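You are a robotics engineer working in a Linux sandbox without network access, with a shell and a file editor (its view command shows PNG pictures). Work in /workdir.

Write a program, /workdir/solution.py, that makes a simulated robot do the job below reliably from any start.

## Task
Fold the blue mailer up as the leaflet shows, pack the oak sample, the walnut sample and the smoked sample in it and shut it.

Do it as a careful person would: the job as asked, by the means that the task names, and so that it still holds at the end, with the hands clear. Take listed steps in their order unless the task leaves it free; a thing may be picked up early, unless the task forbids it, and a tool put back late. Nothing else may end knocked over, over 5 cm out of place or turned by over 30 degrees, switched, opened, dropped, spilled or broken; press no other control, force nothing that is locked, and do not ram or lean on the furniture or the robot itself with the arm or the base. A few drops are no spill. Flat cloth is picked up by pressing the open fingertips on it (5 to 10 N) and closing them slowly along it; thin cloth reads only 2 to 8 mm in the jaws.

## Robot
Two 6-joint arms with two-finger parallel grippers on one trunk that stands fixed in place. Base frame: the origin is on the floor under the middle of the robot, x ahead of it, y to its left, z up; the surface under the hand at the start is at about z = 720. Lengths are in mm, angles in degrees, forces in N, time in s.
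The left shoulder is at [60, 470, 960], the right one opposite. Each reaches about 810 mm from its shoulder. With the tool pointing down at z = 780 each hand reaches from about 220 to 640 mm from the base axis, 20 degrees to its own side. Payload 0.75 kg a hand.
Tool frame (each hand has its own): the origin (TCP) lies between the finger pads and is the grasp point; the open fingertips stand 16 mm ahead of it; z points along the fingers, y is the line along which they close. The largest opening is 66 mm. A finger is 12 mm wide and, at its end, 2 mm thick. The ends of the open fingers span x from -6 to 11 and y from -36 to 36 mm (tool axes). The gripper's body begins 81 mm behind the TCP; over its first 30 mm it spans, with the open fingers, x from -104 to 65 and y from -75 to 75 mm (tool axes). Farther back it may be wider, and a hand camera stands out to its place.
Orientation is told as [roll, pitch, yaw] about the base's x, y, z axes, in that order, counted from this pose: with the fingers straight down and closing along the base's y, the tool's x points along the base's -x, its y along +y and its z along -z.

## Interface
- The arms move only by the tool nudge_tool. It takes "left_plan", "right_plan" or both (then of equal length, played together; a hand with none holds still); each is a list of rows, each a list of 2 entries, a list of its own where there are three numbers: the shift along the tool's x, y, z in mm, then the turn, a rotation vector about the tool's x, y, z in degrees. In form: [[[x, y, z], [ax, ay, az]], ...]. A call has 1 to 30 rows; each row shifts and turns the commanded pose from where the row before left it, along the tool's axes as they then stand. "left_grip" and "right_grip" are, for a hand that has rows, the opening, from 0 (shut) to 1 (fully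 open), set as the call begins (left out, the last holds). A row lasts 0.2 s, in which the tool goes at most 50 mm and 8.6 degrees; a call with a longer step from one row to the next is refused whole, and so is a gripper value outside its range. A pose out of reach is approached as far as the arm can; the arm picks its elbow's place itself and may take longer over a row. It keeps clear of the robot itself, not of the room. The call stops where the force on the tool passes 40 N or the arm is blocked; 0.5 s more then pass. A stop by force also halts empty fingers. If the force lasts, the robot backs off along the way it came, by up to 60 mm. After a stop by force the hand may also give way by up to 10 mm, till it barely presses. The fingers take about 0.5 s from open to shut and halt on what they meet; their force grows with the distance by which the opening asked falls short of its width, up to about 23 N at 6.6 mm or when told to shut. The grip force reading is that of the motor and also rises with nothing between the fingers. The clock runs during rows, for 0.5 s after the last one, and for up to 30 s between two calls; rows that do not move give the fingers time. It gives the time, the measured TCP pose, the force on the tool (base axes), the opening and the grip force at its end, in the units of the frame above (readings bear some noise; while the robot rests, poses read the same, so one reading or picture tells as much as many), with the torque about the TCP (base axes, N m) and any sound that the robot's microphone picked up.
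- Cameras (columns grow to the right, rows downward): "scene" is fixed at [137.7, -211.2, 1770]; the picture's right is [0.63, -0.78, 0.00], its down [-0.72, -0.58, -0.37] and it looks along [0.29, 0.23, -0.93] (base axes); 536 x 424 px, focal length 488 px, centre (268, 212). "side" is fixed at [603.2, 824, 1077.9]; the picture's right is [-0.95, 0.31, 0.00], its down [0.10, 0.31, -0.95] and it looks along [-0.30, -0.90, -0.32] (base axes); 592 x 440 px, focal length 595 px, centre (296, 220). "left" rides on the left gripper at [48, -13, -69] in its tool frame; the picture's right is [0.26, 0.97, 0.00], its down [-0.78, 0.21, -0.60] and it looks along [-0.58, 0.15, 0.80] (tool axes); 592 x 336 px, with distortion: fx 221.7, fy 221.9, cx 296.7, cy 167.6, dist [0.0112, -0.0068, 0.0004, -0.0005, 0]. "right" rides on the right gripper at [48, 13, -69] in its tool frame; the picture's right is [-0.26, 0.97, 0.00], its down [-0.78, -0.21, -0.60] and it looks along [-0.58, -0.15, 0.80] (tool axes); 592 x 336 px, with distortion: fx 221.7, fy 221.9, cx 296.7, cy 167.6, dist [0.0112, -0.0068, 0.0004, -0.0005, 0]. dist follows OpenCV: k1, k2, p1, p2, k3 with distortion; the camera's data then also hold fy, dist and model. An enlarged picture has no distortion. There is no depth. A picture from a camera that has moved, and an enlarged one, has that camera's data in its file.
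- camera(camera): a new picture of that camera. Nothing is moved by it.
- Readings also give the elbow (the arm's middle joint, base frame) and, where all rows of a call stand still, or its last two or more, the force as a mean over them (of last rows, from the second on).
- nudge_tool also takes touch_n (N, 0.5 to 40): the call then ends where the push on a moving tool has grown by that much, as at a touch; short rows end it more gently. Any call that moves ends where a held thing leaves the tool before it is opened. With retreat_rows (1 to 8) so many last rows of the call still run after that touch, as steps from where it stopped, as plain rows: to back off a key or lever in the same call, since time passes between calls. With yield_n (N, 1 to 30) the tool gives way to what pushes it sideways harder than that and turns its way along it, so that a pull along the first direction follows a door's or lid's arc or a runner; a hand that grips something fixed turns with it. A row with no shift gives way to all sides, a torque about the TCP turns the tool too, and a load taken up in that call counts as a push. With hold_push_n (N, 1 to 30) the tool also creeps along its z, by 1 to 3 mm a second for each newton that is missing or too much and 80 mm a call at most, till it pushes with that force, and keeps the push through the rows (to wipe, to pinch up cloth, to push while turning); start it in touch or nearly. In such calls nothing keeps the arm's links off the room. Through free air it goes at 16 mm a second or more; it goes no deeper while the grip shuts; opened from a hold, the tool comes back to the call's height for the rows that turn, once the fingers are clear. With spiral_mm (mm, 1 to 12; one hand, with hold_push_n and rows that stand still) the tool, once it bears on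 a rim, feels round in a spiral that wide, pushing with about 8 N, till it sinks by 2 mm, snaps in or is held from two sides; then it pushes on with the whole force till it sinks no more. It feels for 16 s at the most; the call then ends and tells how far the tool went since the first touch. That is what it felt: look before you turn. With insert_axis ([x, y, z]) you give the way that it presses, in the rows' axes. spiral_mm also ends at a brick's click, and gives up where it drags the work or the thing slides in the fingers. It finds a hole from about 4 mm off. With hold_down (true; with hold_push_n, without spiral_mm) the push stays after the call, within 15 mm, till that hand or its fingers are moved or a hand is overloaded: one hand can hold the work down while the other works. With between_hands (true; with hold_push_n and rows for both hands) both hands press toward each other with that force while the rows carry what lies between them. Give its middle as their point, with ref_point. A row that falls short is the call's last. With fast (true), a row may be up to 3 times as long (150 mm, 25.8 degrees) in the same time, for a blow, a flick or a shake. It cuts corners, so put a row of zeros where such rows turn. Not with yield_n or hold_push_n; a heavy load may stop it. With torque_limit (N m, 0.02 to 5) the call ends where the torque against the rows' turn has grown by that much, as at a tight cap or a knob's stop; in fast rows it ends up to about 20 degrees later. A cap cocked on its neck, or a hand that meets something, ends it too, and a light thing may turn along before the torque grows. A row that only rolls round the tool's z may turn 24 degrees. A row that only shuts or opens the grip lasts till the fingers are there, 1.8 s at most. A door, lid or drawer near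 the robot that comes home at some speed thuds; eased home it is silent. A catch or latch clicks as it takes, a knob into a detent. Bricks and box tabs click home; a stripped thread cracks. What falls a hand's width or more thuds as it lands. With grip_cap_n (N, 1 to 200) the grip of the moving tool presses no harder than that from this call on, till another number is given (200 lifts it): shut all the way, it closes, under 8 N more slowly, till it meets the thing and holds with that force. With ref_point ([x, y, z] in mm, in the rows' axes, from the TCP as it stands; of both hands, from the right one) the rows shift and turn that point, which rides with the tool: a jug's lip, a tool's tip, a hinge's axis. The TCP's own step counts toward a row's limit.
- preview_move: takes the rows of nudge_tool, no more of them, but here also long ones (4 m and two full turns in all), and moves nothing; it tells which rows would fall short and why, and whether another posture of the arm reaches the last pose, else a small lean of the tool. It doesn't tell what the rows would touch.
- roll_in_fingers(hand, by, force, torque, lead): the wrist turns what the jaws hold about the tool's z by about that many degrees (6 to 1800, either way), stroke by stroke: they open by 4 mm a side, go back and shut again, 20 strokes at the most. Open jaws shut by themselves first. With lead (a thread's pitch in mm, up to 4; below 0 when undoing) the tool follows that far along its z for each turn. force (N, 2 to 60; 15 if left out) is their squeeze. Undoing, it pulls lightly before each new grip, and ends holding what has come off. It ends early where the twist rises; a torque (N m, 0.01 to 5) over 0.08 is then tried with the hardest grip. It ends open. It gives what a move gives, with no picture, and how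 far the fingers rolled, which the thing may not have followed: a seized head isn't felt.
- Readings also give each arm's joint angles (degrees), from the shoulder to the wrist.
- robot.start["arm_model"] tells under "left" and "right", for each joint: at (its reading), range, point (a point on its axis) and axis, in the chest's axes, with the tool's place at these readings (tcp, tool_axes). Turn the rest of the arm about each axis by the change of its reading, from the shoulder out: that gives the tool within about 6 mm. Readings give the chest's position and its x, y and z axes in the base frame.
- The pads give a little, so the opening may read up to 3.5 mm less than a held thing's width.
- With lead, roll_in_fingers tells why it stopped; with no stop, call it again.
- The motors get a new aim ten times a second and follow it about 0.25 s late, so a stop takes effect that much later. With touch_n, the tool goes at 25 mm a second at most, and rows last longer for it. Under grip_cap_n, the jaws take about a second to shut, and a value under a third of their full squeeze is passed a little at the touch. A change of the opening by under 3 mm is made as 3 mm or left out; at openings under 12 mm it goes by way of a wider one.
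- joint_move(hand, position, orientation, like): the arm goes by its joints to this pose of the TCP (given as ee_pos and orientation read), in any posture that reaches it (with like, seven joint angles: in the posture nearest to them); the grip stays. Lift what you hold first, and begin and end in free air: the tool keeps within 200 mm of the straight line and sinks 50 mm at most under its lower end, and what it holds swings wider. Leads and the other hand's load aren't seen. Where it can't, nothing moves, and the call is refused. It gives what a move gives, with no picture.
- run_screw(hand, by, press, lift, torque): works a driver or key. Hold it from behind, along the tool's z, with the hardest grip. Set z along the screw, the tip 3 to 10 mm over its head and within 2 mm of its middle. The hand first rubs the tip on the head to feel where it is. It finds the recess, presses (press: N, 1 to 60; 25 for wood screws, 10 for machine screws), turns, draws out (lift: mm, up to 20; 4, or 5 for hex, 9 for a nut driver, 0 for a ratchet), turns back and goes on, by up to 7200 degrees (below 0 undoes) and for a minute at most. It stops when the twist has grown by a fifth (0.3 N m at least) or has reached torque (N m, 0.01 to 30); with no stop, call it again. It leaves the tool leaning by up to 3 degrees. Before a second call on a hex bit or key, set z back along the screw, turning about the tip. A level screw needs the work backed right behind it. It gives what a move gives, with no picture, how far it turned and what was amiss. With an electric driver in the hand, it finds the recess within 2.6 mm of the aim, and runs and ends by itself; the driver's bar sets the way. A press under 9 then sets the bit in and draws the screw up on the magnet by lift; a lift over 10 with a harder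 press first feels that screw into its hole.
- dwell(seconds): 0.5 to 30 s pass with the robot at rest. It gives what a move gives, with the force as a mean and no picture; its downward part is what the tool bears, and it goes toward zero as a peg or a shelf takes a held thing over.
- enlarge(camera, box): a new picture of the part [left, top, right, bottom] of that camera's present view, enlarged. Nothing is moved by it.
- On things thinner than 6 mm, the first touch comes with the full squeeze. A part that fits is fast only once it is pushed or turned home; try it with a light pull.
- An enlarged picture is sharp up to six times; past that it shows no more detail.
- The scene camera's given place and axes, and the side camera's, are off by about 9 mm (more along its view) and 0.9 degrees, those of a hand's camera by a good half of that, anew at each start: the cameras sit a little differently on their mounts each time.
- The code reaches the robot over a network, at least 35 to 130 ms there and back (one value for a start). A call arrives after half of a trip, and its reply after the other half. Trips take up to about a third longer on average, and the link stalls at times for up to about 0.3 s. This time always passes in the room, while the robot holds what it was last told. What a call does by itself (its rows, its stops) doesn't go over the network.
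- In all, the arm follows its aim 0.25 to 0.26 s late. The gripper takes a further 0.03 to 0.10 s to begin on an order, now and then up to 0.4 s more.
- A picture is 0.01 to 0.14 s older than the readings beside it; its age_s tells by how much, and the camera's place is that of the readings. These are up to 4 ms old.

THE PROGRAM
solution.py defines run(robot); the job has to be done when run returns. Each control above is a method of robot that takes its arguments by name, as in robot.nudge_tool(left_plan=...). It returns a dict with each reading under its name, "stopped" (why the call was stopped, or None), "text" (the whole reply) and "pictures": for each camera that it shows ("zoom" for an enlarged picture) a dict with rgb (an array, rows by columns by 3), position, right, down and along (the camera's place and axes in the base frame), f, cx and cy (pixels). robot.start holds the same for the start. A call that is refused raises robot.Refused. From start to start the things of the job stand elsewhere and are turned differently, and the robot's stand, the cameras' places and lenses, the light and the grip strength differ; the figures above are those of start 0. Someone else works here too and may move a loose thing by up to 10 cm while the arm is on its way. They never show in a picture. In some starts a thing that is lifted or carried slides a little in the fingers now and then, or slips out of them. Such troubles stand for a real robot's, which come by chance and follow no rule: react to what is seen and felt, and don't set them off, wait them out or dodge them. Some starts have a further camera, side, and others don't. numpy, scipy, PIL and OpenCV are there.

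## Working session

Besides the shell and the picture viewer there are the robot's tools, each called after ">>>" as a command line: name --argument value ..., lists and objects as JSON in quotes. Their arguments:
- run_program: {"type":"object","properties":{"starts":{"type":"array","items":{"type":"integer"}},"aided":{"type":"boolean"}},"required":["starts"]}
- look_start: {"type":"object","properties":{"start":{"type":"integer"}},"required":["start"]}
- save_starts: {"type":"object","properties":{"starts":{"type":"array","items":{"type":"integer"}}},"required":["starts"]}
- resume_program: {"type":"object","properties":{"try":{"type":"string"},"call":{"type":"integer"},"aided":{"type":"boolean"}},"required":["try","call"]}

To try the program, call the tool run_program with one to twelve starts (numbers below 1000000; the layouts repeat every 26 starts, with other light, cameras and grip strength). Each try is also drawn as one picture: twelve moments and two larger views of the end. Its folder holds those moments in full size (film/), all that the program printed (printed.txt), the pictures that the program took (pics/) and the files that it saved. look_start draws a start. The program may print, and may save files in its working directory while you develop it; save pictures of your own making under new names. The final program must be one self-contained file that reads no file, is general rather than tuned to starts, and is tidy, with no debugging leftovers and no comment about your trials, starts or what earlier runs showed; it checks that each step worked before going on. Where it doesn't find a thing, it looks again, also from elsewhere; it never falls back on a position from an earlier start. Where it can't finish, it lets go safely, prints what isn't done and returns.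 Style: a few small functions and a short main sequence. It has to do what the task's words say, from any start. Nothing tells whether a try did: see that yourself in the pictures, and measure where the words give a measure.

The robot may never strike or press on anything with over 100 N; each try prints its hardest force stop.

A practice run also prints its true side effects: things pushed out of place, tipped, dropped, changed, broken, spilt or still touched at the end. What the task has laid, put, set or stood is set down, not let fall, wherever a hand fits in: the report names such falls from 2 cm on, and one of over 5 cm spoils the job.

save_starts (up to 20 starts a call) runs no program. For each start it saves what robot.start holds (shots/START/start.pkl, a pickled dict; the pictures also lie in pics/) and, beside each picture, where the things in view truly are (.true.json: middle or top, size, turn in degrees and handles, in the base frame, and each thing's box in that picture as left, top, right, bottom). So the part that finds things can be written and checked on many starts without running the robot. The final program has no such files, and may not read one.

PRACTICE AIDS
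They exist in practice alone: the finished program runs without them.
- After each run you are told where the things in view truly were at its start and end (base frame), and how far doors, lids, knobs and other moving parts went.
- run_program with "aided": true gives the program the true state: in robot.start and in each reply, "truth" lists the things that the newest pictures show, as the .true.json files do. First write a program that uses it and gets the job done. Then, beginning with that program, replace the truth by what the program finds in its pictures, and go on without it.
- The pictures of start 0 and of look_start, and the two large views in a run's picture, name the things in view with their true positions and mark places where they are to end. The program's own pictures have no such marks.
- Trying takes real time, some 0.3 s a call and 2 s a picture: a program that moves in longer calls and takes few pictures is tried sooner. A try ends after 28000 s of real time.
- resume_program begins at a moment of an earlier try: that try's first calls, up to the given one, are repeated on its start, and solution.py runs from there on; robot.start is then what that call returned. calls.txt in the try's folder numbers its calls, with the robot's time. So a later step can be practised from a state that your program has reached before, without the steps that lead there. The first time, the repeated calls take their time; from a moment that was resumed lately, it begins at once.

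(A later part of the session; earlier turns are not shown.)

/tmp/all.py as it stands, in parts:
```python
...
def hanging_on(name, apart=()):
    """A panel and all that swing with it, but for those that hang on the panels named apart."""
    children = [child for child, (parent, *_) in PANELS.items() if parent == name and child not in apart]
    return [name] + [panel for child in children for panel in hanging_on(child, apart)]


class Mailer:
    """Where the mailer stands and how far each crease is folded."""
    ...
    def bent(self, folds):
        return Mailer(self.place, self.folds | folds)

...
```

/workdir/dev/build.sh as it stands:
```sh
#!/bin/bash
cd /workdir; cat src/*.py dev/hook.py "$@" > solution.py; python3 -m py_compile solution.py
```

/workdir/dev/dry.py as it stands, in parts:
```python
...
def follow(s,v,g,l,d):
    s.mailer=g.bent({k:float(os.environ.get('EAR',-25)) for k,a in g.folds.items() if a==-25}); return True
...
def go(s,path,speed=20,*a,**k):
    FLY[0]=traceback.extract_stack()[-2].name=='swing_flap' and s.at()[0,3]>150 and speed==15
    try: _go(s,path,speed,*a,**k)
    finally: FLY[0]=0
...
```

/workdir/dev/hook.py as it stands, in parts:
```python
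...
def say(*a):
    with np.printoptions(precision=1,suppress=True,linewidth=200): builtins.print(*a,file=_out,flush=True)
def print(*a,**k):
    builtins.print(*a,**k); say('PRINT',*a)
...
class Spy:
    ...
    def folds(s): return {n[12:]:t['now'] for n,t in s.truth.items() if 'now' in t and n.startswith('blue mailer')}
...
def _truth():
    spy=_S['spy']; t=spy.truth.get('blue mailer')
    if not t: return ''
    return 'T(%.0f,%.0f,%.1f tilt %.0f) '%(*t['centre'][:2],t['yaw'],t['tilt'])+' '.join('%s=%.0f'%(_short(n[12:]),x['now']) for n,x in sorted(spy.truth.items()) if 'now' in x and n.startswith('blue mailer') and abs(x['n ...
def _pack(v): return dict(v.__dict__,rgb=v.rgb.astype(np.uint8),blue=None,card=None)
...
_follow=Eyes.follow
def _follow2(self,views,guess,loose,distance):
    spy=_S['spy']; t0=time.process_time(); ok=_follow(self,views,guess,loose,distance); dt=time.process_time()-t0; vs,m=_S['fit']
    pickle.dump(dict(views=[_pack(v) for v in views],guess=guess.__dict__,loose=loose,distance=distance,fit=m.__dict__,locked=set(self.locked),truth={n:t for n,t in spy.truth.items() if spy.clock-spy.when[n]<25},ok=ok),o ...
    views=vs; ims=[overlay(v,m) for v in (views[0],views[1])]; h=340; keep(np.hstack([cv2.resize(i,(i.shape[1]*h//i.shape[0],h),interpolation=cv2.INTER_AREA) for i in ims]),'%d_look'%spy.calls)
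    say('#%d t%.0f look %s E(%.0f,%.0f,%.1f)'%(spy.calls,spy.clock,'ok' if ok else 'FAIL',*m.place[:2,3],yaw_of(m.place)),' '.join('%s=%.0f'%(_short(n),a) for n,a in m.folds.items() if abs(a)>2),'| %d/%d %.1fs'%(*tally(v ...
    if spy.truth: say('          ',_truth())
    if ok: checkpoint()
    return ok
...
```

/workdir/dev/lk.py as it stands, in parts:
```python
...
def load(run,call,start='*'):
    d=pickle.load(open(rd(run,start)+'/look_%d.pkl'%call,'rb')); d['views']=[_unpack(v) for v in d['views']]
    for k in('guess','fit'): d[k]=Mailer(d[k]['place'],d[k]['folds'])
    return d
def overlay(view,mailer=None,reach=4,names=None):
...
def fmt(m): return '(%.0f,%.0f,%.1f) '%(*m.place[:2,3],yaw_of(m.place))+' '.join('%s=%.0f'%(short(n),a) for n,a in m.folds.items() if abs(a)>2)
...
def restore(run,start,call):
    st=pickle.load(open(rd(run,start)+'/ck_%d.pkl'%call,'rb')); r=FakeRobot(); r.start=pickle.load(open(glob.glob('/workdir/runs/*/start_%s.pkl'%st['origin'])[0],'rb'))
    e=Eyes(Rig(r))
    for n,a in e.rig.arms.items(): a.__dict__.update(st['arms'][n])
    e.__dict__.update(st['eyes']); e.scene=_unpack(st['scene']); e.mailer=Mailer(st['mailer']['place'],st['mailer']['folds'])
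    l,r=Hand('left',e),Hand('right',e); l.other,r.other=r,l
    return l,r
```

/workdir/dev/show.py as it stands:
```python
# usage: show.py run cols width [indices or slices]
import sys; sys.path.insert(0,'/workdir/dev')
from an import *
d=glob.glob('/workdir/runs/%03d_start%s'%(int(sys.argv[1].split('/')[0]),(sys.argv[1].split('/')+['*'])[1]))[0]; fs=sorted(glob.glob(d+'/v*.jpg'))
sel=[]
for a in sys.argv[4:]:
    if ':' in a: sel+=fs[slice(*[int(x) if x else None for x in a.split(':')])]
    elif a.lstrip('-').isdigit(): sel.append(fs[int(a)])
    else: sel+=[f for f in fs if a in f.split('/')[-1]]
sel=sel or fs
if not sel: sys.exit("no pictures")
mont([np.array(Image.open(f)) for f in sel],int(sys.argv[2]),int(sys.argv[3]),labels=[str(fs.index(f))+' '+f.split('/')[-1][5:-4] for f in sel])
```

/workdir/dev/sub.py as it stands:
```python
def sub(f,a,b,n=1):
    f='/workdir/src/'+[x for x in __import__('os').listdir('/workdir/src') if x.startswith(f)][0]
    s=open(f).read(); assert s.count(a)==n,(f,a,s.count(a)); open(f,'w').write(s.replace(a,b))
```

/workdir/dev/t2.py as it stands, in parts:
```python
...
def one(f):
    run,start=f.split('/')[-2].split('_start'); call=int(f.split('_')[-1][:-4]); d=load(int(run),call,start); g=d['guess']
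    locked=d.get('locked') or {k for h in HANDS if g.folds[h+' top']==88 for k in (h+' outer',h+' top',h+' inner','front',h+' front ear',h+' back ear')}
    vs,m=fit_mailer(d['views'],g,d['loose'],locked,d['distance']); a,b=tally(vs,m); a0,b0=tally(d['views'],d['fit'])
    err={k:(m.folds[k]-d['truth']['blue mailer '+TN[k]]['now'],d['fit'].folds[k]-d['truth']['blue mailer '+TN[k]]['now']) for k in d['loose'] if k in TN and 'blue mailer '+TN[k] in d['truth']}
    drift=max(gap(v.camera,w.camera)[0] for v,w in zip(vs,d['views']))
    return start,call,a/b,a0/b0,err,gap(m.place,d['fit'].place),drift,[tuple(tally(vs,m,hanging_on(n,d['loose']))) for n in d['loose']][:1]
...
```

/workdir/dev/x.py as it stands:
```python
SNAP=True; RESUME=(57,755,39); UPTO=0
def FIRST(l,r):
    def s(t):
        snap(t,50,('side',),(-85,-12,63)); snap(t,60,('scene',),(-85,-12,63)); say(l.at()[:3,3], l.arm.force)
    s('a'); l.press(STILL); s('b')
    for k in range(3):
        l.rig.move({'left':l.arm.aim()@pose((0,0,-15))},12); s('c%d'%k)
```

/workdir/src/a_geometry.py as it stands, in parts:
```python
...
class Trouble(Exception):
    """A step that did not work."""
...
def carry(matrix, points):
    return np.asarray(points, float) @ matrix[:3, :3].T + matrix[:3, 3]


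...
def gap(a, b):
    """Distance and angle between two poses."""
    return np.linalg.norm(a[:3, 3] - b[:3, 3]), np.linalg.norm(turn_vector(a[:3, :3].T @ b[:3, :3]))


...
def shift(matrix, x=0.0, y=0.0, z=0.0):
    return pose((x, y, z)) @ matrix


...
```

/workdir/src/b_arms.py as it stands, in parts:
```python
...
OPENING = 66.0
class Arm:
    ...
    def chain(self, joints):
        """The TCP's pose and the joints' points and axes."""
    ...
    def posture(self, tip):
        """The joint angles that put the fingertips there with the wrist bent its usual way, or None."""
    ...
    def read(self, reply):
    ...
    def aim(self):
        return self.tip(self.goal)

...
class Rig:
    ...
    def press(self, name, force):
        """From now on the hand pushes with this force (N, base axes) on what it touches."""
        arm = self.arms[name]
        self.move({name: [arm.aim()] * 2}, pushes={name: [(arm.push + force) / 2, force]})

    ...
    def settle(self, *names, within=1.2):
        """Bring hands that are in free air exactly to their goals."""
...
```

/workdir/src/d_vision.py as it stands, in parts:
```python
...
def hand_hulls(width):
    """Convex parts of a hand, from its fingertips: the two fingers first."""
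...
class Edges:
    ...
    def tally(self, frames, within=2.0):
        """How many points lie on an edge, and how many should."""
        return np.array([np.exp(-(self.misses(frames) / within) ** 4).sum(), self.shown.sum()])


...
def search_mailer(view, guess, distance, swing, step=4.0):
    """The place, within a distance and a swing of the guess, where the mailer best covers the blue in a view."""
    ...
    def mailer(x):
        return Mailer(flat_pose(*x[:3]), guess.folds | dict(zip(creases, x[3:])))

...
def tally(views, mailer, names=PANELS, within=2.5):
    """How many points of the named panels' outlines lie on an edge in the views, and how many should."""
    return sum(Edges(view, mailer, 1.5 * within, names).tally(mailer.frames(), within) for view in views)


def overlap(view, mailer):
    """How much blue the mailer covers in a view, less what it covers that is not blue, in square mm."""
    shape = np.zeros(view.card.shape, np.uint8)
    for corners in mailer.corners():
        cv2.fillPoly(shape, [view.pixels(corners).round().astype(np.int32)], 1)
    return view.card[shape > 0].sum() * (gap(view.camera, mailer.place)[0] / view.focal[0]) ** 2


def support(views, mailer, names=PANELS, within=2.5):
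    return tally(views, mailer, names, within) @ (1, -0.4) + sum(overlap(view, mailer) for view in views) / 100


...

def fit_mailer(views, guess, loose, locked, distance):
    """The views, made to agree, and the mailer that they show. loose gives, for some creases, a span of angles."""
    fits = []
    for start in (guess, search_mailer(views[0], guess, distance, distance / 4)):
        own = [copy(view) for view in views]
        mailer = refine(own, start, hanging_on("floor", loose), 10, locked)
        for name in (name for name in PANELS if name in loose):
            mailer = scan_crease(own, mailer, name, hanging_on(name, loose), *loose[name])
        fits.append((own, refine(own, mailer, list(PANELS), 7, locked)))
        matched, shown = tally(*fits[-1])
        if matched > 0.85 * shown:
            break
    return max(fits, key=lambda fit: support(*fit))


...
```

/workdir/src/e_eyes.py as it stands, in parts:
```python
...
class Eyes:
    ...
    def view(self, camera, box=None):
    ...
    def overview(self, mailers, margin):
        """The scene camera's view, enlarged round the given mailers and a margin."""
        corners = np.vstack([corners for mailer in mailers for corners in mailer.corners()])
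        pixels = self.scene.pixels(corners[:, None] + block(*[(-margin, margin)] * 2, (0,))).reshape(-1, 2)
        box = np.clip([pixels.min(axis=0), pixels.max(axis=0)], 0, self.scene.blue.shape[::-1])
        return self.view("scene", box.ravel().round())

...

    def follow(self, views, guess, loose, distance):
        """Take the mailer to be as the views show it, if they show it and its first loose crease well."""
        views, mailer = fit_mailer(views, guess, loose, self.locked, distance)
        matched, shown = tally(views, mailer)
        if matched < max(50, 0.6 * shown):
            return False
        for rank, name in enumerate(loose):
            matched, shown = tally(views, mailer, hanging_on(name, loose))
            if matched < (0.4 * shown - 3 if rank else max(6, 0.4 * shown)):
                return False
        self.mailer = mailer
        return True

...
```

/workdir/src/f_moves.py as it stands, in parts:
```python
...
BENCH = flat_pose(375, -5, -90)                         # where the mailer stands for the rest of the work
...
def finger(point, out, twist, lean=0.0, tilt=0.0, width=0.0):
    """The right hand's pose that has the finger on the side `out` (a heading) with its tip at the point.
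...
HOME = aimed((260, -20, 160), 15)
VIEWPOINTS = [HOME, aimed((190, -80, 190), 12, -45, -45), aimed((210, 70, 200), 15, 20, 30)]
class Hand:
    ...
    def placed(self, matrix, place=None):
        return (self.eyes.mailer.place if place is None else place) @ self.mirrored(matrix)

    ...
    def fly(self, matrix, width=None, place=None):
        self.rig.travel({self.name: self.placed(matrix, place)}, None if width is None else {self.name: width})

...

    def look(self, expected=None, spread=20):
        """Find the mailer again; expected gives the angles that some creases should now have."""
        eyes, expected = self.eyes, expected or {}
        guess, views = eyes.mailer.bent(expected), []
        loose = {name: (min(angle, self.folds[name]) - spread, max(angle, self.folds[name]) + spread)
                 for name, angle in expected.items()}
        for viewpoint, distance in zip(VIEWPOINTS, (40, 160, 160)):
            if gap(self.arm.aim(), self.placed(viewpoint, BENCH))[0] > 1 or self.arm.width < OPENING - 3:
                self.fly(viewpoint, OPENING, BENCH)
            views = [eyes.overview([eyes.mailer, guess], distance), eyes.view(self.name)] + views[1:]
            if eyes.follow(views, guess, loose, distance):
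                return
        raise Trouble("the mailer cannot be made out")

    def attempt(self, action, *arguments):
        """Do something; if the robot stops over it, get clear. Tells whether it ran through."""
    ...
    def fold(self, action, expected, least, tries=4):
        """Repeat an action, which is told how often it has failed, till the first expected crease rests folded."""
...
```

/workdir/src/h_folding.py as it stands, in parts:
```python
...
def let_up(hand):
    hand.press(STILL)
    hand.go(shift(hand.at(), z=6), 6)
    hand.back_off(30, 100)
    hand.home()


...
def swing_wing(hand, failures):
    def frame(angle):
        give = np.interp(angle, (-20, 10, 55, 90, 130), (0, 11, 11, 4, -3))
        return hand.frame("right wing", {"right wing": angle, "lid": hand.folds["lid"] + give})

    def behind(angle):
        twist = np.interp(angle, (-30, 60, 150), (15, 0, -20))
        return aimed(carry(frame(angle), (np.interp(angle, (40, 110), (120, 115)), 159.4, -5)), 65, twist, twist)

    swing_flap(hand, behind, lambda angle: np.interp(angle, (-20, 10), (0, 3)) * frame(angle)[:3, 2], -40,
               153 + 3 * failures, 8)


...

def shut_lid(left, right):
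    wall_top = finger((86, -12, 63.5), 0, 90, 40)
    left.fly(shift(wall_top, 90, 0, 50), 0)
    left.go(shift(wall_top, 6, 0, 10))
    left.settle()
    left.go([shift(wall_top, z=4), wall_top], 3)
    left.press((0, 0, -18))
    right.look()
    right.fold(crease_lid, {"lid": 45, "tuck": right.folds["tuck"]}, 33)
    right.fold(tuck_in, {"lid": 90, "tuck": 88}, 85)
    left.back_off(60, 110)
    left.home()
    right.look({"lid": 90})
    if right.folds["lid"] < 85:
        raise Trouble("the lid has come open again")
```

>>> resume_program --try "057_start39" --call 755 --aided true

```text
start 39: the program ran to its end; ended at 1606 s after 14 calls; force stops 0; side effects: post box left roll is still touched; picture: runs/058_start39/film.png
truly, at the start (base frame, mm): blue mailer middle [327.0, 71.0, 721.0], turned -111.0 degrees; oak sample middle [397.0, 394.0, 728.0], turned 160.0 degrees; blue mailer inside top [331.0, 70.0, 723.0], turned -111.0 degrees; walnut sample middle [563.0, 301.0, 728.0], turned 3.0 degrees; smoked sample middle [548.0, -168.0, 728.0], turned 78.0 degrees; blue mailer left inner wall middle [393.0, 245.0, 721.0], turned to -0.0 degrees (shut 90.0, open 0.0); blue mailer left wall top middle [381.0, 214.0, 721.0], turned to -0.0 degrees (shut 90.0, open 0.0); blue mailer right outer wall middle [285.0, -40.0, 721.0], turned to -0.0 degrees (shut 90.0, open 0.0); blue mailer left front ear middle [290.0, 200.0, 721.0], turned to -0.0 degrees (shut 90.0, open 0.0); blue mailer right wall top middle [273.0, -72.0, 721.0], turned to -0.0 degrees (shut 90.0, open 0.0); blue mailer left outer wall middle [369.0, 182.0, 721.0], turned to -0.0 degrees (shut 90.0, open 0.0); blue mailer right front ear middle [214.0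, -1.0, 721.0], turned to -0.0 degrees (shut 90.0, open 0.0); blue mailer right inner wall middle [261.0, -103.0, 721.0], turned to -0.0 degrees (shut 90.0, open 0.0); blue mailer right back ear middle [364.0, -58.0, 721.0], turned to 0.0 degrees (shut 90.0, open 0.0); brass wing nut middle [348.0, 518.0, 730.0], turned -20.0 degrees; blue mailer front wall middle [251.0, 100.0, 721.0], turned to 0.0 degrees (shut 90.0, open 0.0)
truly, at the end (base frame, mm): blue mailer middle [381.0, 34.0, 740.0], turned -89.0 degrees; oak sample middle [383.0, 64.0, 755.0], turned -1.0 degrees; blue mailer inside top [385.0, 34.0, 741.0], turned -89.0 degrees; walnut sample middle [385.0, 5.0, 743.0], turned 3.0 degrees; smoked sample middle [386.0, 31.0, 765.0], turned 2.0 degrees; blue mailer left wall top middle [380.0, 106.0, 816.0], turned to 95.0 degrees (shut 90.0, open 0.0); blue mailer left lid wing middle [381.0, 103.0, 791.0], turned to 89.0 degrees (shut 90.0, open 0.0); blue mailer left outer wall middle [379.0, 115.0, 787.0], turned to 89.6 degrees (shut 90.0, open 0.0); blue mailer left inner wall middle [379.0, 108.0, 786.0], turned to 84.3 degrees (shut 90.0, open 0.0); blue mailer left front ear middle [350.0, 111.0, 786.0], turned to 89.4 degrees (shut 90.0, open 0.0); blue mailer left back ear middle [408.0, 113.0, 784.0], turned to 89.5 degrees (shut 90.0, open 0.0); blue mailer lid middle [382.0, 22.0, 797.0], turned to 91.3 degrees (shut 90.0, open 0.0); blue mailer tuck flap middle [332.0, 27.0, 770.0], turned to 88.3 degrees (shut 90.0, open 0.0); blue mailer front wall middle [329.0, 27.0, 770.0], turned to 89.3 degrees (shut 90.0, open 0.0); blue mailer back wall middle [432.0, 29.0, 769.0], turned to 91.1 degrees (shut 90.0, open 0.0); blue mailer right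 lid wing middle [384.0, -49.0, 760.0], turned to 89.0 degrees (shut 90.0, open 0.0)
truly, parts that move: blue mailer left inner wall turns from 90 (shut) to 0 (open) degrees: -0 at the start, -0 to 106.5 on the way, 84.3 at the end; blue mailer left wall top turns from 90 (shut) to 0 (open) degrees: -0 at the start, -0.8 to 98 on the way, 95 at the end; blue mailer right outer wall turns from 90 (shut) to 0 (open) degrees: -0 at the start, -0 to 90.4 on the way, 89.6 at the end; blue mailer left front ear turns from 90 (shut) to 0 (open) degrees: -0 at the start, -28.3 to 150.9 on the way, 89.4 at the end; blue mailer right wall top turns from 90 (shut) to 0 (open) degrees: -0 at the start, -0.2 to 98.4 on the way, 81 at the end; blue mailer left outer wall turns from 90 (shut) to 0 (open) degrees: -0 at the start, -0.6 to 90.4 on the way, 89.6 at the end; blue mailer right front ear turns from 90 (shut) to 0 (open) degrees: -0 at the start, -28.3 to 158.7 on the way, 89.5 at the end; blue mailer right inner wall turns from 90 (shut) to 0 (open) degrees: -0 at the start, -0 to 109.1 on the way, 98.5 at the end
The mailer is folded, packed and shut.
```

```bash
cd /workdir && python3 dev/show.py 058 4 440 0 1 2 3 4 5 8 9; cat dev/t2.out
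```

```text
554 ratio new [ 5.8 70.  79.1 89.3] old [ 6.5 55.2 67.4 84.5] drift [1.4 2.3 3.8] moved [ 0.   0.  60.3]
('39', 761) 0.06 0.10 [(np.float64(3.9835679340544994), np.float64(115.0))]
('51', 718) 0.06 0.13 [(np.float64(3.789056946473067), np.float64(116.0))]
('41', 748) 0.06 0.06 [(np.float64(5.120693374819602), np.float64(115.0))]
('44', 773) 0.07 0.08 [(np.float64(4.467472857022216), np.float64(118.0))]
('43', 805) 0.59 0.60 [(np.float64(71.12819850658133), np.float64(78.0))]
('44', 662) 0.63 0.59 [(np.float64(77.14176166511749), np.float64(137.0))]
front 57 new [-63.2 -62.3  -0.9  -0.    0.4] old [-63.2 -62.3  -0.9  -0.    0.4]
back 59 new [-61.6 -60.1  -0.3   1.    2.3] old [-61.6 -60.2  -0.3   1.    2.3]
lid 79 new [-12.2  -8.    0.1   3.5  39. ] old [-64.5  -8.4   0.6   3.8  38.9]
tuck 37 new [-62.3 -60.4  -1.8   3.4   4. ] old [-71.1 -60.5  -1.6   4.6  45.2]
left front ear 22 new [-0.7 -0.1  0.4  1.7  2. ] old [-0.7 -0.1  0.4  1.7  2. ]
left back ear 22 new [-0.8 -0.5  0.9 16.1 17.6] old [-0.8 -0.5  0.9 16.1 18.6]
left wing 11 new [-71.1 -70.6 -63.9 -62.  -61.8] old [-71.1 -70.6 -63.9 -62.  -61.8]
left outer 11 new [-44.9 -43.6 -41.5 -40.1 -39.8] old [-44.8 -43.6 -41.4 -40.1 -39.8]
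right front ear 22 new [-1.3 -0.2  0.7  1.4  2.5] old [-1.3 -0.2  0.7  1.4  2.5]
right back ear 22 new [-1.5 -0.8  0.7  1.9  2.2] old [-1.5 -0.8  0.7  1.9  2.2]
right wing 15 new [-78.6 -74.7 -62.7 -60.4 -58.9] old [-78.6 -74.7 -62.5 -60.4 -58.9]
```

View /workdir/dev/a.png

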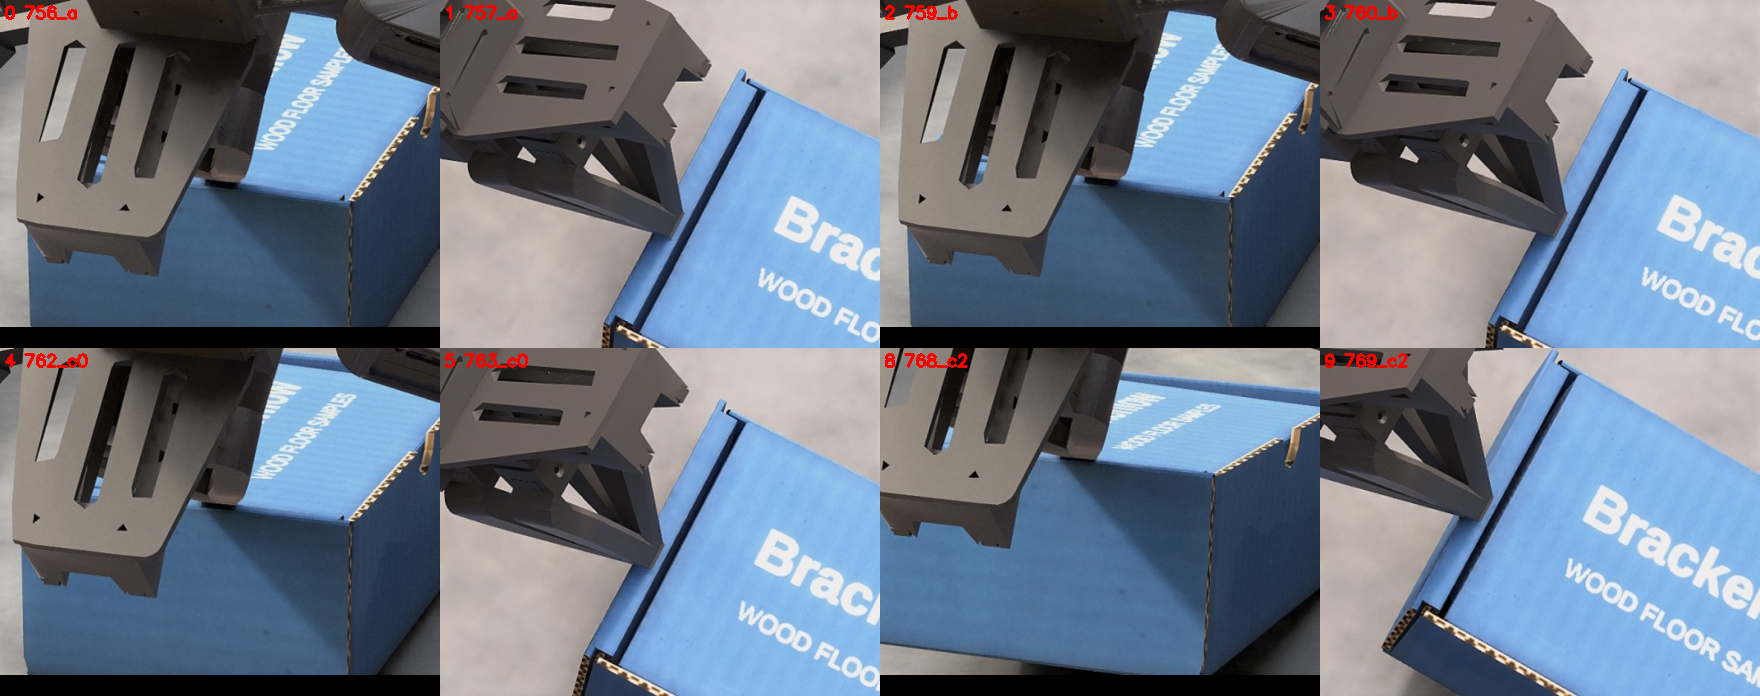

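```bash
cd /workdir && cat > dev/s2.py <<'EOF'
exec(open('/workdir/dev/lk.py').read())
for c in (799,805,808):
    d=load(57,c,43); vs,m=fit_mailer(d['views'],d['guess'],d['loose'],d['locked'],d['distance']); print(fmt(m),d['loose'])
    P=hanging_on('lid',d['loose'])
    for l,t in ((92,88),(54,88),(50,88),(46,88),(58,88),(54,52)):
        b=m.bent({'lid':l,'tuck':t}); print('  ',l,t,tally(vs,b,P,3),np.array([overlap(v,b)/100 for v in vs]),'%.0f'%support(vs,b,P,3),'%.0f'%support(vs,b))
EOF
python3 dev/s2.py
```

```text
(379,4,-85.1) front=90 back=90 lid=54 tuck=54 lfe=90 lbe=90 lw=86 lo=90 lt=88 li=92 rfe=90 rbe=90 rw=87 ro=90 rt=88 ri=92 {'lid': (np.float64(26.605170735957742), 110), 'tuck': (np.float64(47.461919855225915), 108)}
   92 88 [75. 78.] [184.8 163. ] 392 424
   54 88 [100.9 113. ] [191.3 166.8] 414 462
   50 88 [ 96.2 112. ] [188.5 169.4] 409 461
   46 88 [ 93.3 113. ] [184.6 170.2] 403 453
   58 88 [84.6 94. ] [193.2 164.2] 404 450
   54 52 [100.9 113. ] [223.3 192.5] 471 597
(380,5,-85.0) front=90 back=90 lid=92 tuck=97 lfe=90 lbe=90 lw=88 lo=90 lt=88 li=92 rfe=90 rbe=90 rw=85 ro=90 rt=88 ri=92 {'lid': (70, np.float64(111.78633289090546))}
   92 88 [ 75. 101.] [192.2 167.4] 394 449
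   54 88 [106.4 220. ] [200.2 194.5] 413 482
   50 88 [ 88.1 221. ] [197.  196.2] 393 462
   46 88 [ 84.8 222. ] [193.3 194.9] 384 450
   58 88 [ 89.1 216. ] [202.3 188.9] 394 460
   54 52 [190.8 226. ] [232.7 222.1] 555 621
(381,5,-85.0) front=90 back=90 lid=92 tuck=96 lfe=90 lbe=90 lw=88 lo=90 lt=88 li=92 rfe=90 rbe=90 rw=85 ro=90 rt=88 ri=92 {'lid': (70, np.float64(111.78633289090546))}
   92 88 [113.7 144. ] [194.  135.9 168.4] 554 648
   54 88 [153.7 276. ] [200.3 137.3 194.4] 575 688
   50 88 [142.6 292. ] [196.7 137.2 196.3] 556 669
   46 88 [179.8 346. ] [193.3 137.  194.8] 567 674
   58 88 [137.2 277. ] [202.6 137.  188.9] 555 663
   54 52 [243.1 280. ] [233.5 137.3 222.2] 724 834
```

```bash
cd /workdir && sed -n '/^#196 /,/^#213 /p' runs/057_start47/all.txt | cut -c1-200; for s in 41 44 43; do echo == $s; sed -n '/step 3 /,/step 4 /p' runs/057_start$s/log.txt | grep -E "lift_front|snap|front " | cut -c1-150; grep -E "catch_edge|lift_front" runs/057_start$s/all.txt | tail -22 | grep -E "catch_edge:(1[0-9]+)" | cut -c1-200 | awk '{print}' | grep -E "push\[0,(9|10|[0-9]),(-2|[1-9])\]"; done
```

```text
#196 t419 hold_down:1311 | L* at[8,26,13] err[0.3,-0.0,-1.8] push[0,0,0] F[-5,-7,4] w36.0 | R  at[261,-37,163] err[3.1,-2.1,3.3] push[0,0,0] F[-2,2,-3] w65.5
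#197 t421 hold_down:1312 | L* at[9,28,8] err[1.2,1.7,2.1] push[0,0,0] F[-6,-8,8] w35.9 | R  at[261,-37,163] err[3.1,-2.1,3.4] push[0,0,0] F[-2,2,-2] w65.5
#198 t422 hold_down:1313 | L* at[9,28,7] err[1.1,2.0,1.6] push[0,0,-16] F[0,-2,24] w35.8 | R  at[261,-37,163] err[3.2,-2.1,3.4] push[0,0,0] F[-2,2,0] w65.5
#199 t423 hold_down:1314 | L* at[9,28,7] err[1.3,2.0,1.4] push[0,-4,-16] F[1,5,24] w35.8 | R  at[261,-37,163] err[3.2,-2.0,3.5] push[0,0,0] F[-1,3,-3] w65.5
#202 t430 catch_edge:1411 | L  at[8,27,7] err[1.3,1.8,1.4] push[0,-4,-16] F[1,4,24] w35.8 | R* at[19,-88,78] err[2.4,-0.6,-0.3] push[0,0,0] F[8,-2,2] w65.5
#203 t432 catch_edge:1412 | L  at[8,27,7] err[1.3,1.8,1.4] push[0,-4,-16] F[0,3,24] w35.8 | R* at[18,-89,17] err[1.2,-1.0,2.1] push[0,0,0] F[6,-4,4] w65.5
#204 t432 catch_edge:1413 | L  at[8,27,7] err[1.3,1.8,1.4] push[0,-4,-16] F[0,4,24] w35.8 | R* at[15,-88,16] err[-1.1,0.2,1.2] push[0,0,0] F[6,-4,4] w65.5
#205 t433 catch_edge:1413 | L  at[8,27,7] err[1.3,1.7,1.4] push[0,-4,-16] F[1,4,25] w35.8 | R* at[16,-87,15] err[-0.6,0.9,-0.6] push[0,0,0] F[-1,2,3] w65.5
#206 t434 catch_edge:1413 | L  at[8,27,7] err[1.3,1.7,1.4] push[0,-4,-16] F[1,4,24] w35.8 | R* at[19,-87,17] err[2.4,0.4,1.9] push[0,0,0] F[-6,4,-7] w65.5
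#207 t434 catch_edge:1413 | L  at[8,27,7] err[1.2,1.7,1.4] push[0,-4,-16] F[0,4,24] w35.8 | R* at[18,-86,17] err[1.5,1.4,1.8] push[0,0,0] F[7,-3,3] w65.5
#208 t435 catch_edge:1413 | L  at[8,27,7] err[1.2,1.7,1.4] push[0,-4,-16] F[0,4,24] w35.8 | R* at[17,-87,15] err[0.4,0.7,-0.2] push[0,0,0] F[7,-3,4] w65.5
#209 t436 catch_edge:1414 | L  at[8,27,7] err[1.2,1.7,1.4] push[0,-4,-16] F[0,5,24] w35.8 | R* at[17,-87,9] err[-0.0,0.2,0.7] push[0,0,0] F[5,-3,6] w65.5
#210 t437 catch_edge:1415 | L  at[8,27,7] err[1.1,1.7,1.3] push[0,-4,-16] F[-2,1,25] w35.8 | R* at[16,-88,9] err[-0.5,0.0,0.4] push[0,0,-4] F[6,-2,11] w65.4
#211 t439 catch_edge:1417 | L  at[9,27,7] err[1.3,1.6,1.7] push[0,-4,-16] F[-1,-1,3] w35.8 | R* at[19,-79,8] err[2.4,1.7,-0.1] push[0,9,-2] F[0,1,3] w65.8
#212 t440 attempt:1024 | L* at[5,24,7] err[-2.0,-1.3,1.6] push[0,-4,-16] F[7,9,15] w35.8 | R  at[18,-81,9] err[-0.9,-2.0,0.3] push[0,0,0] F[1,-2,0] w65.8
#213 t441 withdraw:994 | L  at[5,24,7] err[-2.0,-1.5,1.6] push[0,-4,-16] F[5,8,15] w35.8 | R* at[18,-81,9] err[-0.6,-1.9,0.2] push[0,0,0] F[2,-1,1] w65.8
== 41
== #144 t331 real 192 step 3 raising the front wall
#168 t370 right lift_front 0
#180 snap hold T(391,-6,-90.0 tilt 0) bw=39 fw=8
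#190 t421 look ok E(392,-5,-90.1) front=8 back=39 tuck=9 | 605/638 0.8s front 145/154
#203 t438 right lift_front 1
#220 snap hold T(392,-6,-90.0 tilt 0) bw=39 fw=103
#230 t495 look ok E(394,-6,-89.9) front=59 back=40 tuck=8 rw=-3 | 600/629 0.7s front 144/150
#213 t456 catch_edge:1417 | L  at[6,26,8] err[-0.5,0.9,2.1] push[0,-4,-16] F[3,5,25] w35.6 | R* at[18,-77,9] err[1.7,3.6,0.3] push[0,10,-2] F[7,-14,9] w66.0
== 44
== #184 t412 real 233 step 3 raising the front wall
#209 t450 right lift_front 0
#226 snap hold T(385,-5,-91.0 tilt 0) bw=39 fw=9
#236 t506 look ok E(390,-10,-90.7) front=9 back=39 tuck=12 rw=6 ro=3 rt=-4 | 629/667 0.7s front 171/180
#251 t524 right lift_front 1
#263 snap hold T(386,-7,-90.0 tilt 0) bw=39 fw=102
#273 t576 look ok E(391,-11,-90.5) front=57 back=39 tuck=12 rw=6 ro=3 rt=-4 | 615/652 0.7s front 164/168
#219 t468 catch_edge:1417 | L  at[6,26,9] err[0.6,0.3,3.6] push[0,-4,-16] F[-4,2,28] w35.5 | R* at[17,-79,9] err[0.8,1.3,-0.0] push[0,9,-2] F[8,-14,7] w66.0
#256 t538 catch_edge:1417 | L  at[9,28,9] err[2.1,2.1,3.7] push[0,-4,-16] F[-2,3,27] w35.0 | R* at[19,-77,9] err[2.9,3.8,0.0] push[0,10,-2] F[8,-15,4] w66.0
== 43
== #216 t455 real 268 step 3 raising the front wall
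#242 t495 right lift_front 0
#254 snap hold T(394,-5,-91.0 tilt 0) bw=39 fw=106
#264 t546 look ok E(391,-9,-90.5) front=60 back=39 tuck=5 lbe=2 rw=-2 | 644/680 0.8s front 159/166
#247 t508 catch_edge:1417 | L  at[8,27,8] err[2.1,1.9,2.3] push[0,-4,-16] F[0,5,23] w35.3 | R* at[19,-80,9] err[2.3,1.1,-0.2] push[0,9,-2] F[8,-16,6] w65.9
```

```bash
cd /workdir && cat > dev/s2.py <<'EOF'
exec(open('/workdir/dev/lk.py').read())
l,r=restore(57,39,706); print(l.arm.limits.T, l.arm.goal)
for tw in (90,-90,0):
  for lean in (40,60,70,76):
    t=finger((83,-12,66.5),0,tw,lean); q=l.arm.posture(l.placed(t)); q2=l.arm.posture(l.placed(shift(t,90,0,50)))
    low=min(carry(t,h)[:,2].min() for h in hand_hulls(0)[2:])
    print(tw,lean,q,q2,'low %.0f'%low, None if q is None else l.arm.chain(q)[1][3:5].round().tolist())
EOF
python3 dev/s2.py; grep -h -o "force stops [0-9]*, the hardest at [0-9]* N" runs/*/*.txt | sort | uniq -c | head; grep -h "passed its limit" runs/05*/log.txt | grep -v PRINT | cut -c1-110
```

```text
[[-175. -104.    2. -175. -105. -175.]
 [ 175.   70.  178.  175.  126.  175.]] [ 30.7   5.4 118.2  14.   46.9 -70.7]
90 40 [ 42.3  31.1 110.9  71.3  25.6 158.8] [ 30.9  16.9 123.1  63.3  33.  157.7] low 93 [[303.0, 249.0, 1028.0], [349.0, 207.0, 950.0]]
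90 60 [ 36.6  37.3 116.9 106.7  43.5 119.2] [ 23.4  24.1 128.6  92.6  49.  122.7] low 50 [[314.0, 282.0, 982.0], [349.0, 256.0, 892.0]]
90 70 [ 34.5  42.7 117.2 113.5  55.7 110. ] [ 20.7  30.2 129.2  99.4  60.1 112.4] low 29 [[320.0, 291.0, 952.0], [348.0, 272.0, 858.0]]
90 76 [ 33.7  46.4 116.5 116.   63.1 106.2] [ 19.5  34.3 128.8 101.9  67.  107.8] low 17 [[324.0, 295.0, 932.0], [348.0, 278.0, 837.0]]
-90 40 [ 41.8  31.6 109.9  70.2  26.1 -20.4] [ 30.5  17.4 122.2  62.6  33.6 -21.8] low 93 [[308.0, 249.0, 1028.0], [354.0, 207.0, 949.0]]
-90 60 [ 36.1  37.7 116.  105.6  43.6 -59.9] [ 23.   24.6 127.6  91.7  49.2 -56.5] low 50 [[318.0, 282.0, 982.0], [354.0, 256.0, 892.0]]
-90 70 [ 34.1  43.  116.3 112.6  55.6 -69.2] [ 20.3  30.6 128.1  98.6  60.1 -66.8] low 29 [[324.0, 291.0, 952.0], [353.0, 272.0, 858.0]]
-90 76 [ 33.2  46.7 115.6 115.2  62.9 -73. ] [ 19.2  34.7 127.7 101.3  67.  -71.4] low 17 [[328.0, 295.0, 932.0], [353.0, 278.0, 837.0]]
0 40 [  42.2   31.3  110.1   70.    25.9 -109.9] [  31.    17.   122.4   62.5   33.3 -111.2] low 81 [[305.0, 247.0, 1029.0], [352.0, 205.0, 951.0]]
0 60 [  36.5   37.2  116.3  105.9   43.3 -149.8] [  23.4   24.   128.    92.    48.9 -146.3] low 48 [[315.0, 281.0, 984.0], [351.0, 254.0, 894.0]]
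0 70 [  34.4   42.4  116.8  113.    55.4 -159.2] [  20.6   29.9  128.7   98.9   59.9 -156.7] low 32 [[322.0, 291.0, 954.0], [351.0, 271.0, 861.0]]
0 76 [  33.5   46.1  116.2  115.5   62.8 -163.1] [  19.5   34.   128.3  101.6   66.8 -161.4] low 23 [[325.0, 294.0, 934.0], [351.0, 278.0, 839.0]]
   #159 stopped in row 9 (left hand): the force on the tool passed its limit at 40 N (the readings are from af
   #195 stopped in row 8 (left hand): the force on the tool passed its limit at 40 N (the readings are from af
   #188 stopped in row 8 (left hand): the force on the tool passed its limit at 40 N (the readings are from af
   #204 stopped in row 3 (left hand): the force on the tool passed its limit at 40 N (the readings are from af
   #193 stopped in row 5 (left hand): the force on the tool passed its limit at 40 N (the readings are from af
   #196 stopped in row 5 (left hand): the force on the tool passed its limit at 40 N (the readings are from af
   #155 stopped in row 5 (left hand): the force on the tool passed its limit at 40 N (the readings are from af
   #196 stopped in row 8 (left hand): the force on the tool passed its limit at 40 N (the readings are from af
   #211 stopped in row 7 (left hand): the force on the tool passed its limit at 40 N (the readings are from af
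```

```bash
cd /workdir && cat > dev/s1.py <<'EOF'
exec(open('/workdir/dev/sub.py').read())
sub('f','''    def look(self, expected=None, spread=20):
        """Find the mailer again; expected gives the angles that some creases should now have."""
        eyes, expected = self.eyes, expected or {}
        guess, views = eyes.mailer.bent(expected), []
        loose = {name: (min(angle, self.folds[name]) - spread, max(angle, self.folds[name]) + spread)
                 for name, angle in expected.items()}
        for viewpoint, distance in zip(VIEWPOINTS, (40, 160, 160)):
            if gap(self.arm.aim(), self.placed(viewpoint, BENCH))[0] > 1 or self.arm.width < OPENING - 3:
                self.fly(viewpoint, OPENING, BENCH)
            views = [eyes.overview([eyes.mailer, guess], distance), eyes.view(self.name)] + views[1:]
            if eyes.follow(views, guess, loose, distance):
                return
''','''    def stand_at(self, viewpoint):
        if gap(self.arm.aim(), self.placed(viewpoint, BENCH))[0] > 1 or self.arm.width < OPENING - 3:
            self.fly(viewpoint, OPENING, BENCH)

    def look(self, expected=None, spread=20):
        """Find the mailer again; expected gives the angles that some creases should now have."""
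        eyes, expected = self.eyes, expected or {}
        guesses = [eyes.mailer.bent(expected), eyes.mailer] if expected else [eyes.mailer]
        loose = {name: (min(angle, self.folds[name]) - spread, max(angle, self.folds[name]) + spread)
                 for name, angle in expected.items()}
        for count, distance in ((len(guesses), 40), (2, 160), (3, 160)):
            views = []
            for viewpoint in VIEWPOINTS[:count]:
                self.stand_at(viewpoint)
                views.append(eyes.view(self.name))
            self.stand_at(HOME)
            if eyes.follow([eyes.overview(guesses, distance)] + views, guesses, loose, distance):
                return
''')
sub('e','def follow(self, views, guess, loose, distance):','def follow(self, views, guesses, loose, distance):')
sub('e','fit_mailer(views, guess, loose, self.locked, distance)','fit_mailer(views, guesses, loose, self.locked, distance)')
sub('d','def fit_mailer(views, guess, loose, locked, distance):','def fit_mailer(views, guesses, loose, locked, distance):')
sub('d','for start in (guess, search_mailer(views[0], guess, distance, distance / 4)):','for start in (*guesses, search_mailer(views[0], guesses[0], distance, distance / 4)):')
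s=open('/workdir/src/h_folding.py').read()
a=s.index('def shut_lid(left, right):')
s=s[:a]+'''def hold_side(hand):
    """Lay the flank of a finger on the side wall's top, where a fingertip would sink in."""
    spot = finger((83, -12, 66.5), 0, -90, 70)
    hand.fly(shift(spot, 90, 0, 50), 0)
    hand.go(shift(spot, 6, 0, 10))
    hand.settle()
    hand.go([shift(spot, z=4), spot], 3)
    hand.press((0, 0, -14))


def shut_lid(left, right):
    for failures in range(4):
        hold_side(left)
        right.look()
        right.fold(crease_lid, {"lid": 45, "tuck": right.folds["tuck"]}, 33)
        right.attempt(tuck_in, failures)
        let_up(left)
        right.look({"lid": 90, "tuck": 88})
        if right.folds["lid"] >= 85:
            return
    raise Trouble("the lid does not stay shut")
'''
open('/workdir/src/h_folding.py','w').write(s)
sub('h','153 + 3 * failures, 8)','153 + 2 * failures, 8)')
s=open('/workdir/dev/hook.py').read()
s=s.replace("def _follow2(self,views,guess,loose,distance):\n    spy=_S['spy']; t0=time.process_time(); ok=_follow(self,views,guess,loose,distance)","def _follow2(self,views,guesses,loose,distance):\n    guess=guesses[0]; spy=_S['spy']; t0=time.process_time(); ok=_follow(self,views,guesses,loose,distance)")
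s=s.replace("guess=guess.__dict__,","guess=guess.__dict__,before=guesses[-1].__dict__,").replace("for v in (views[0],views[1])]","for v in views[:3]]").replace("spy.clock-spy.when[n]<25}","spy.clock-spy.when[n]<9}").replace("spy.clock-spy.when[n]<1.5)","spy.clock-spy.when[n]<_S.get('age',1.5))").replace("if spy.truth: say('          ',_truth())","_S['age']=9 if loose else 1.5\n    if spy.truth: say('          ',_truth())\n    _S['age']=1.5")
open('/workdir/dev/hook.py','w').write(s)
s=open('/workdir/dev/lk.py').read()
s=s.replace("    for k in('guess','fit'): d[k]=Mailer(d[k]['place'],d[k]['folds'])\n","    d.setdefault('before',d['guess'])\n    for k in('guess','fit','before'): d[k]=Mailer(d[k]['place'],d[k]['folds'])\n    d['guesses']=[d['guess'],d['before']] if d['loose'] else [d['guess']]\n")
open('/workdir/dev/lk.py','w').write(s)
s=open('/workdir/dev/t2.py').read().replace("fit_mailer(d['views'],g,","fit_mailer(d['views'],d['guesses'],"); open('/workdir/dev/t2.py','w').write(s)
EOF
python3 dev/s1.py; cat dev/dry.py
```

```text
# dry run of src: ideal arms, no pictures. usage: dry.py layout [first step] [last step]
import sys,os,pickle,traceback,numpy as np
sys.path.insert(0,'/workdir/dev')
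import lay; G=lay.__dict__; from lay import *
from scipy.spatial import ConvexHull
K=int(sys.argv[1]); A=int(sys.argv[2]) if len(sys.argv)>2 else 0; B=int(sys.argv[3]) if len(sys.argv)>3 else 99
PART=['f-','f+','rail','body','D405','cam']
def dense(h):
    s=np.linspace(0,1,5)[:,None,None,None]; return np.unique((h[:,None]*s+h*(1-s)).reshape(-1,3).round(1),axis=0)
_H={}
def prep(w):
    w=round(w)
    if w not in _H: _H[w]=[(dense(h),ConvexHull(h).equations) for h in hand_hulls(w)]
    return _H[w]
BE=(dense(BEAM),ConvexHull(BEAM).equations)
def d2(A,TA,B,TB):
    M=inverse(TA)@TB
    return min((carry(M,B[0])@A[1][:,:3].T+A[1][:,3]).max(1).min(),(carry(inverse(M),A[0])@B[1][:,:3].T+B[1][:,3]).max(1).min())
T=truth(K); TOPS={w:flat_pose(*T[w+' sample']['centre'][:2],T[w+' sample']['yaw'],736) for w in WOODS if w+' sample' in T}
CL={n:t for n,t in T.items() if not n.startswith('blue') and 'size' in t and 'centre' in t and not n.endswith('sample')}
def boxh(t): h=carry(flat_pose(*t['centre'][:2],t.get('yaw',0),t['centre'][2]),block(*[(-s/2,s/2) for s in t['size']])); return dense(h),ConvexHull(h).equations
CL={n:boxh(t) for n,t in CL.items()}
class Fake:
    class Refused(Exception): pass
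    start=pickle.load(open('/workdir/shots/%d/start.pkl'%K,'rb'))
    def __getattr__(s,k): return lambda **kw: {'text':'','stopped':None}
_st=Arm.step_to
def st(s,j,p):
    s.__dict__.setdefault('trk',[]).append(j); return _st(s,j,p)
Arm.step_to=st
_P={k:(lambda h:(dense(h),ConvexHull(h).equations))(np.array([(u,v,z) for u,v in PANELS[k][3] for z in(0,3)])) for k in PANELS}
ROWS=[0,0]; SEEN=set()
def send(rig,rows,grips,**o):
    m=eyes.mailer; FR={k:f for k,f in m.frames().items() if f[2,2]<0.99}; N=max(map(len,rows.values())); ROWS[0]+=N; ROWS[1]+=(N+29)//30; rig.heard='click'
    for n,w in grips.items(): rig.arms[n].width=w
    tr={n:a.__dict__.pop('trk',[]) or [a.goal] for n,a in rig.arms.items()}; N=max(map(len,tr.values())); w={}
    def note(k,v,t=''):
        if v<w.get(k,(1e9,))[0]: w[k]=(v,t)
    for i in sorted(set(list(range(0,N,3))+[N-1])):
        T={}
        for n,a in rig.arms.items():
            j=tr[n][min(i,len(tr[n])-1)]; T[n]=a.tip(j)
            if n in rows:
                note('q6',175-abs(j[5]),n); note('q5',abs(j[4]),n); note('elbow',j[2],n)
                for p,h in zip(PART,prep(a.width)):
                    if p[0]!='f' or FLY[0]: note('table',carry(T[n],h[0])[:,2].min()-TABLE,n+p)
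                    for k,f in FR.items():
                        if p[0]!='f' or FLY[0]: note('card',d2(_P[k],f,h,T[n]),n+' '+p+'/'+k)
                    note('beam',d2(BE,np.eye(4),h,T[n]),n+p)
                    for k,c in CL.items():
                        if np.linalg.norm(c[0][0]-T[n][:3,3])<400: note('clutter',d2(c,np.eye(4),h,T[n]),n+p+'/'+k)
                    for k,t in TOPS.items():
                        if p[0]!='f' or FLY[0]: note('sample',d2(SB,t,h,T[n]),n+p+'/'+k)
        if np.linalg.norm(T['left'][:3,3]-T['right'][:3,3])<330:
            for p,h in zip(PART,prep(rig.arms['left'].width)):
                for q,g in zip(PART,prep(rig.arms['right'].width)): note('hands',d2(h,T['left'],g,T['right']),p+'/'+q)
    lim=dict(q6=8,card=6 if not FLY[0] else 10,q5=13,elbow=24,table=10,beam=15,hands=28,clutter=25,sample=8); bad=['%s %.0f %s'%(k,*v) for k,v in w.items() if v[0]<lim[k]]
    if bad and (where(),str(bad)) not in SEEN: SEEN.add((where(),str(bad))); print(where(),'; '.join(bad))
    for a in rig.arms.values(): a.joints=a.goal.copy()
h=block((-42,42),(-20,20),(-16,0)); SB=(dense(h),ConvexHull(h).equations)
_L=lay.src.split('\n'); FLY=[0]
_tv=Rig.travel
def tv(*a,**k):
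    FLY[0]=1
    try: _tv(*a,**k)
    finally: FLY[0]=0
Rig.travel=tv
def where():
    f=[x for x in traceback.extract_stack() if x.filename=='<string>' and x.name not in('send','move','travel','go','fly','sweep','attempt','fold','press','both_fly')]
    return '>'.join(x.name for x in f[-2:])+'[%s]'%(_L[f[-1].lineno-1].strip()[:42])
Rig.send=send; Rig.take=lambda s,r:None; Eyes.view=Eyes.overview=lambda *a,**k:None
def follow(s,v,g,l,d):
    s.mailer=g.bent({k:float(os.environ.get('EAR',-25)) for k,a in g.folds.items() if a==-25}); return True
_go=Hand.go
def go(s,path,speed=20,*a,**k):
    FLY[0]=traceback.extract_stack()[-2].name=='swing_flap' and s.at()[0,3]>150 and speed==15
    try: _go(s,path,speed,*a,**k)
    finally: FLY[0]=0
Hand.go=go
Eyes.follow=follow
M0=flat_pose(*T['blue mailer']['centre'][:2],T['blue mailer']['yaw'])
Eyes.sight=Eyes.find_fingertips=lambda *a:True
def cal(l,r):
    eyes.mailer=Mailer(M0); both_fly((l,r),ASIDE); print(sight_blank(l),sight_blank(r))
G['find_samples']=lambda v,w:{k:TOPS[k] for k in w if k in TOPS}
G['measure_sample']=lambda v,t,d:t; G['check_hold']=lambda h:None
G['bare_room']=lambda v,g:np.min([np.linalg.norm(g[...,None,:2]-c[0][::7,:2],axis=-1).min(-1) for c in CL.values()]+[np.linalg.norm(g[...,None,:2]-carry(t,SB[0])[::3,:2],axis=-1).min(-1) for t in TOPS.values()],axis=0)
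_pick,_sd=pick,set_down; HELD=[0]
def pk(h,top,grip):
    w=min(TOPS,key=lambda w:gap(TOPS[w],top)[0]); t=TOPS.pop(w); print('  pick',w,h.name,np.r_[top[:2,3],yaw_of(top)].round(),(turn_vector(grip@inverse(grasp(0,0)))).round()); HELD[0]=w,grip; _pick(h,top,grip)
def sd(h,tip):
    _sd(h,tip); t=tip@inverse(HELD[0][1]); print('  put',np.r_[t[:3,3],yaw_of(t)].round())
    if gap(t,eyes.mailer.place)[0]>70: TOPS[HELD[0][0]]=t
G['pick']=pk; G['set_down']=sd
_mv=Rig.move
def mv(s,*a,**k):
    try: _mv(s,*a,**k)
    except Trouble as e: print('!!!',where(),e); raise
Rig.move=mv
eyes=Eyes(Rig(Fake())); l,r=Hand('left',eyes),Hand('right',eyes); l.other,r.other=r,l; eyes.mailer=Mailer(M0)
STEPS[0]=('cal',cal)
if A>=7:
    eyes.mailer=Mailer(BENCH,{k:90 for k in list(PANELS)[1:] if k not in('lid','tuck','left wing','right wing')})
if A>=10: TOPS.clear()
if A>0: _q=print; print=lambda *a:None; both_fly((l,r),HOME); print=_q
for k,(n,f) in list(enumerate(STEPS))[A:B+1]:
    print('==',k,n,'%.0fs'%(ROWS[0]*.2+ROWS[1]*.7),ROWS[1])
    try: f(l,r)
    except Trouble as e: print('!!! TROUBLE',e); traceback.print_exc(limit=-4); break
print('end %.0fs'%(ROWS[0]*.2+ROWS[1]*.7),ROWS[1])
```

```bash
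cd /workdir && sed -i 's/s.mailer=g.bent({k:float(os.environ.get(.EAR.,-25)) for k,a in g.folds.items() if a==-25}); return True/g=g[0]; s.mailer=g.bent({k:float(os.environ.get("EAR",-25)) for k,a in g.folds.items() if a==-25}); return True/' dev/dry.py && echo "SNAP=True" > dev/x.py && dev/build.sh dev/x.py && (timeout 560 python3 dev/dry.py 11 10 11 2>&1 | cut -c1-150 | tail -22 & timeout 560 python3 dev/dry.py 11 2 6 2>&1 | grep -E "stand_at|!!!|^end" | cut -c1-150; wait)
```

```text
== 10 bending the tuck flap and the wings 11s 2
bend_flaps>pinch_wall[hand.go(way_in[-1], 8)] card 3 right rail/right wing
grip>grip[self.send({name: [np.eye(4)] * rows for na] card 3 right rail/right wing
bend_flaps>pinch_wall[hand.press((0, 0, -force))] card 3 right rail/right wing
bend_flaps>unpinch_wall[hand.press(STILL)] card 3 right rail/right wing
== 11 shutting the lid 195s 56
shut_lid>crease_lid[hand.sweep(behind, start, top, 5, lambda a] card -12 right rail/tuck
shut_lid>crease_lid[hand.sweep(behind, top, 30, 6)] card -9 right rail/tuck
shut_lid>tuck_in[hand.go(path, 3, (0, 0, -3))] card -5 right cam/tuck
shut_lid>tuck_in[hand.press((0, 0, -10))] card -5 right cam/tuck
shut_lid>tuck_in[hand.press(STILL)] card -5 right cam/tuck
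shut_lid>tuck_in[hand.go(shift(path[-1], z=20), 2)] card -3 right cam/tuck
end 302s 96
end 783s 265
```

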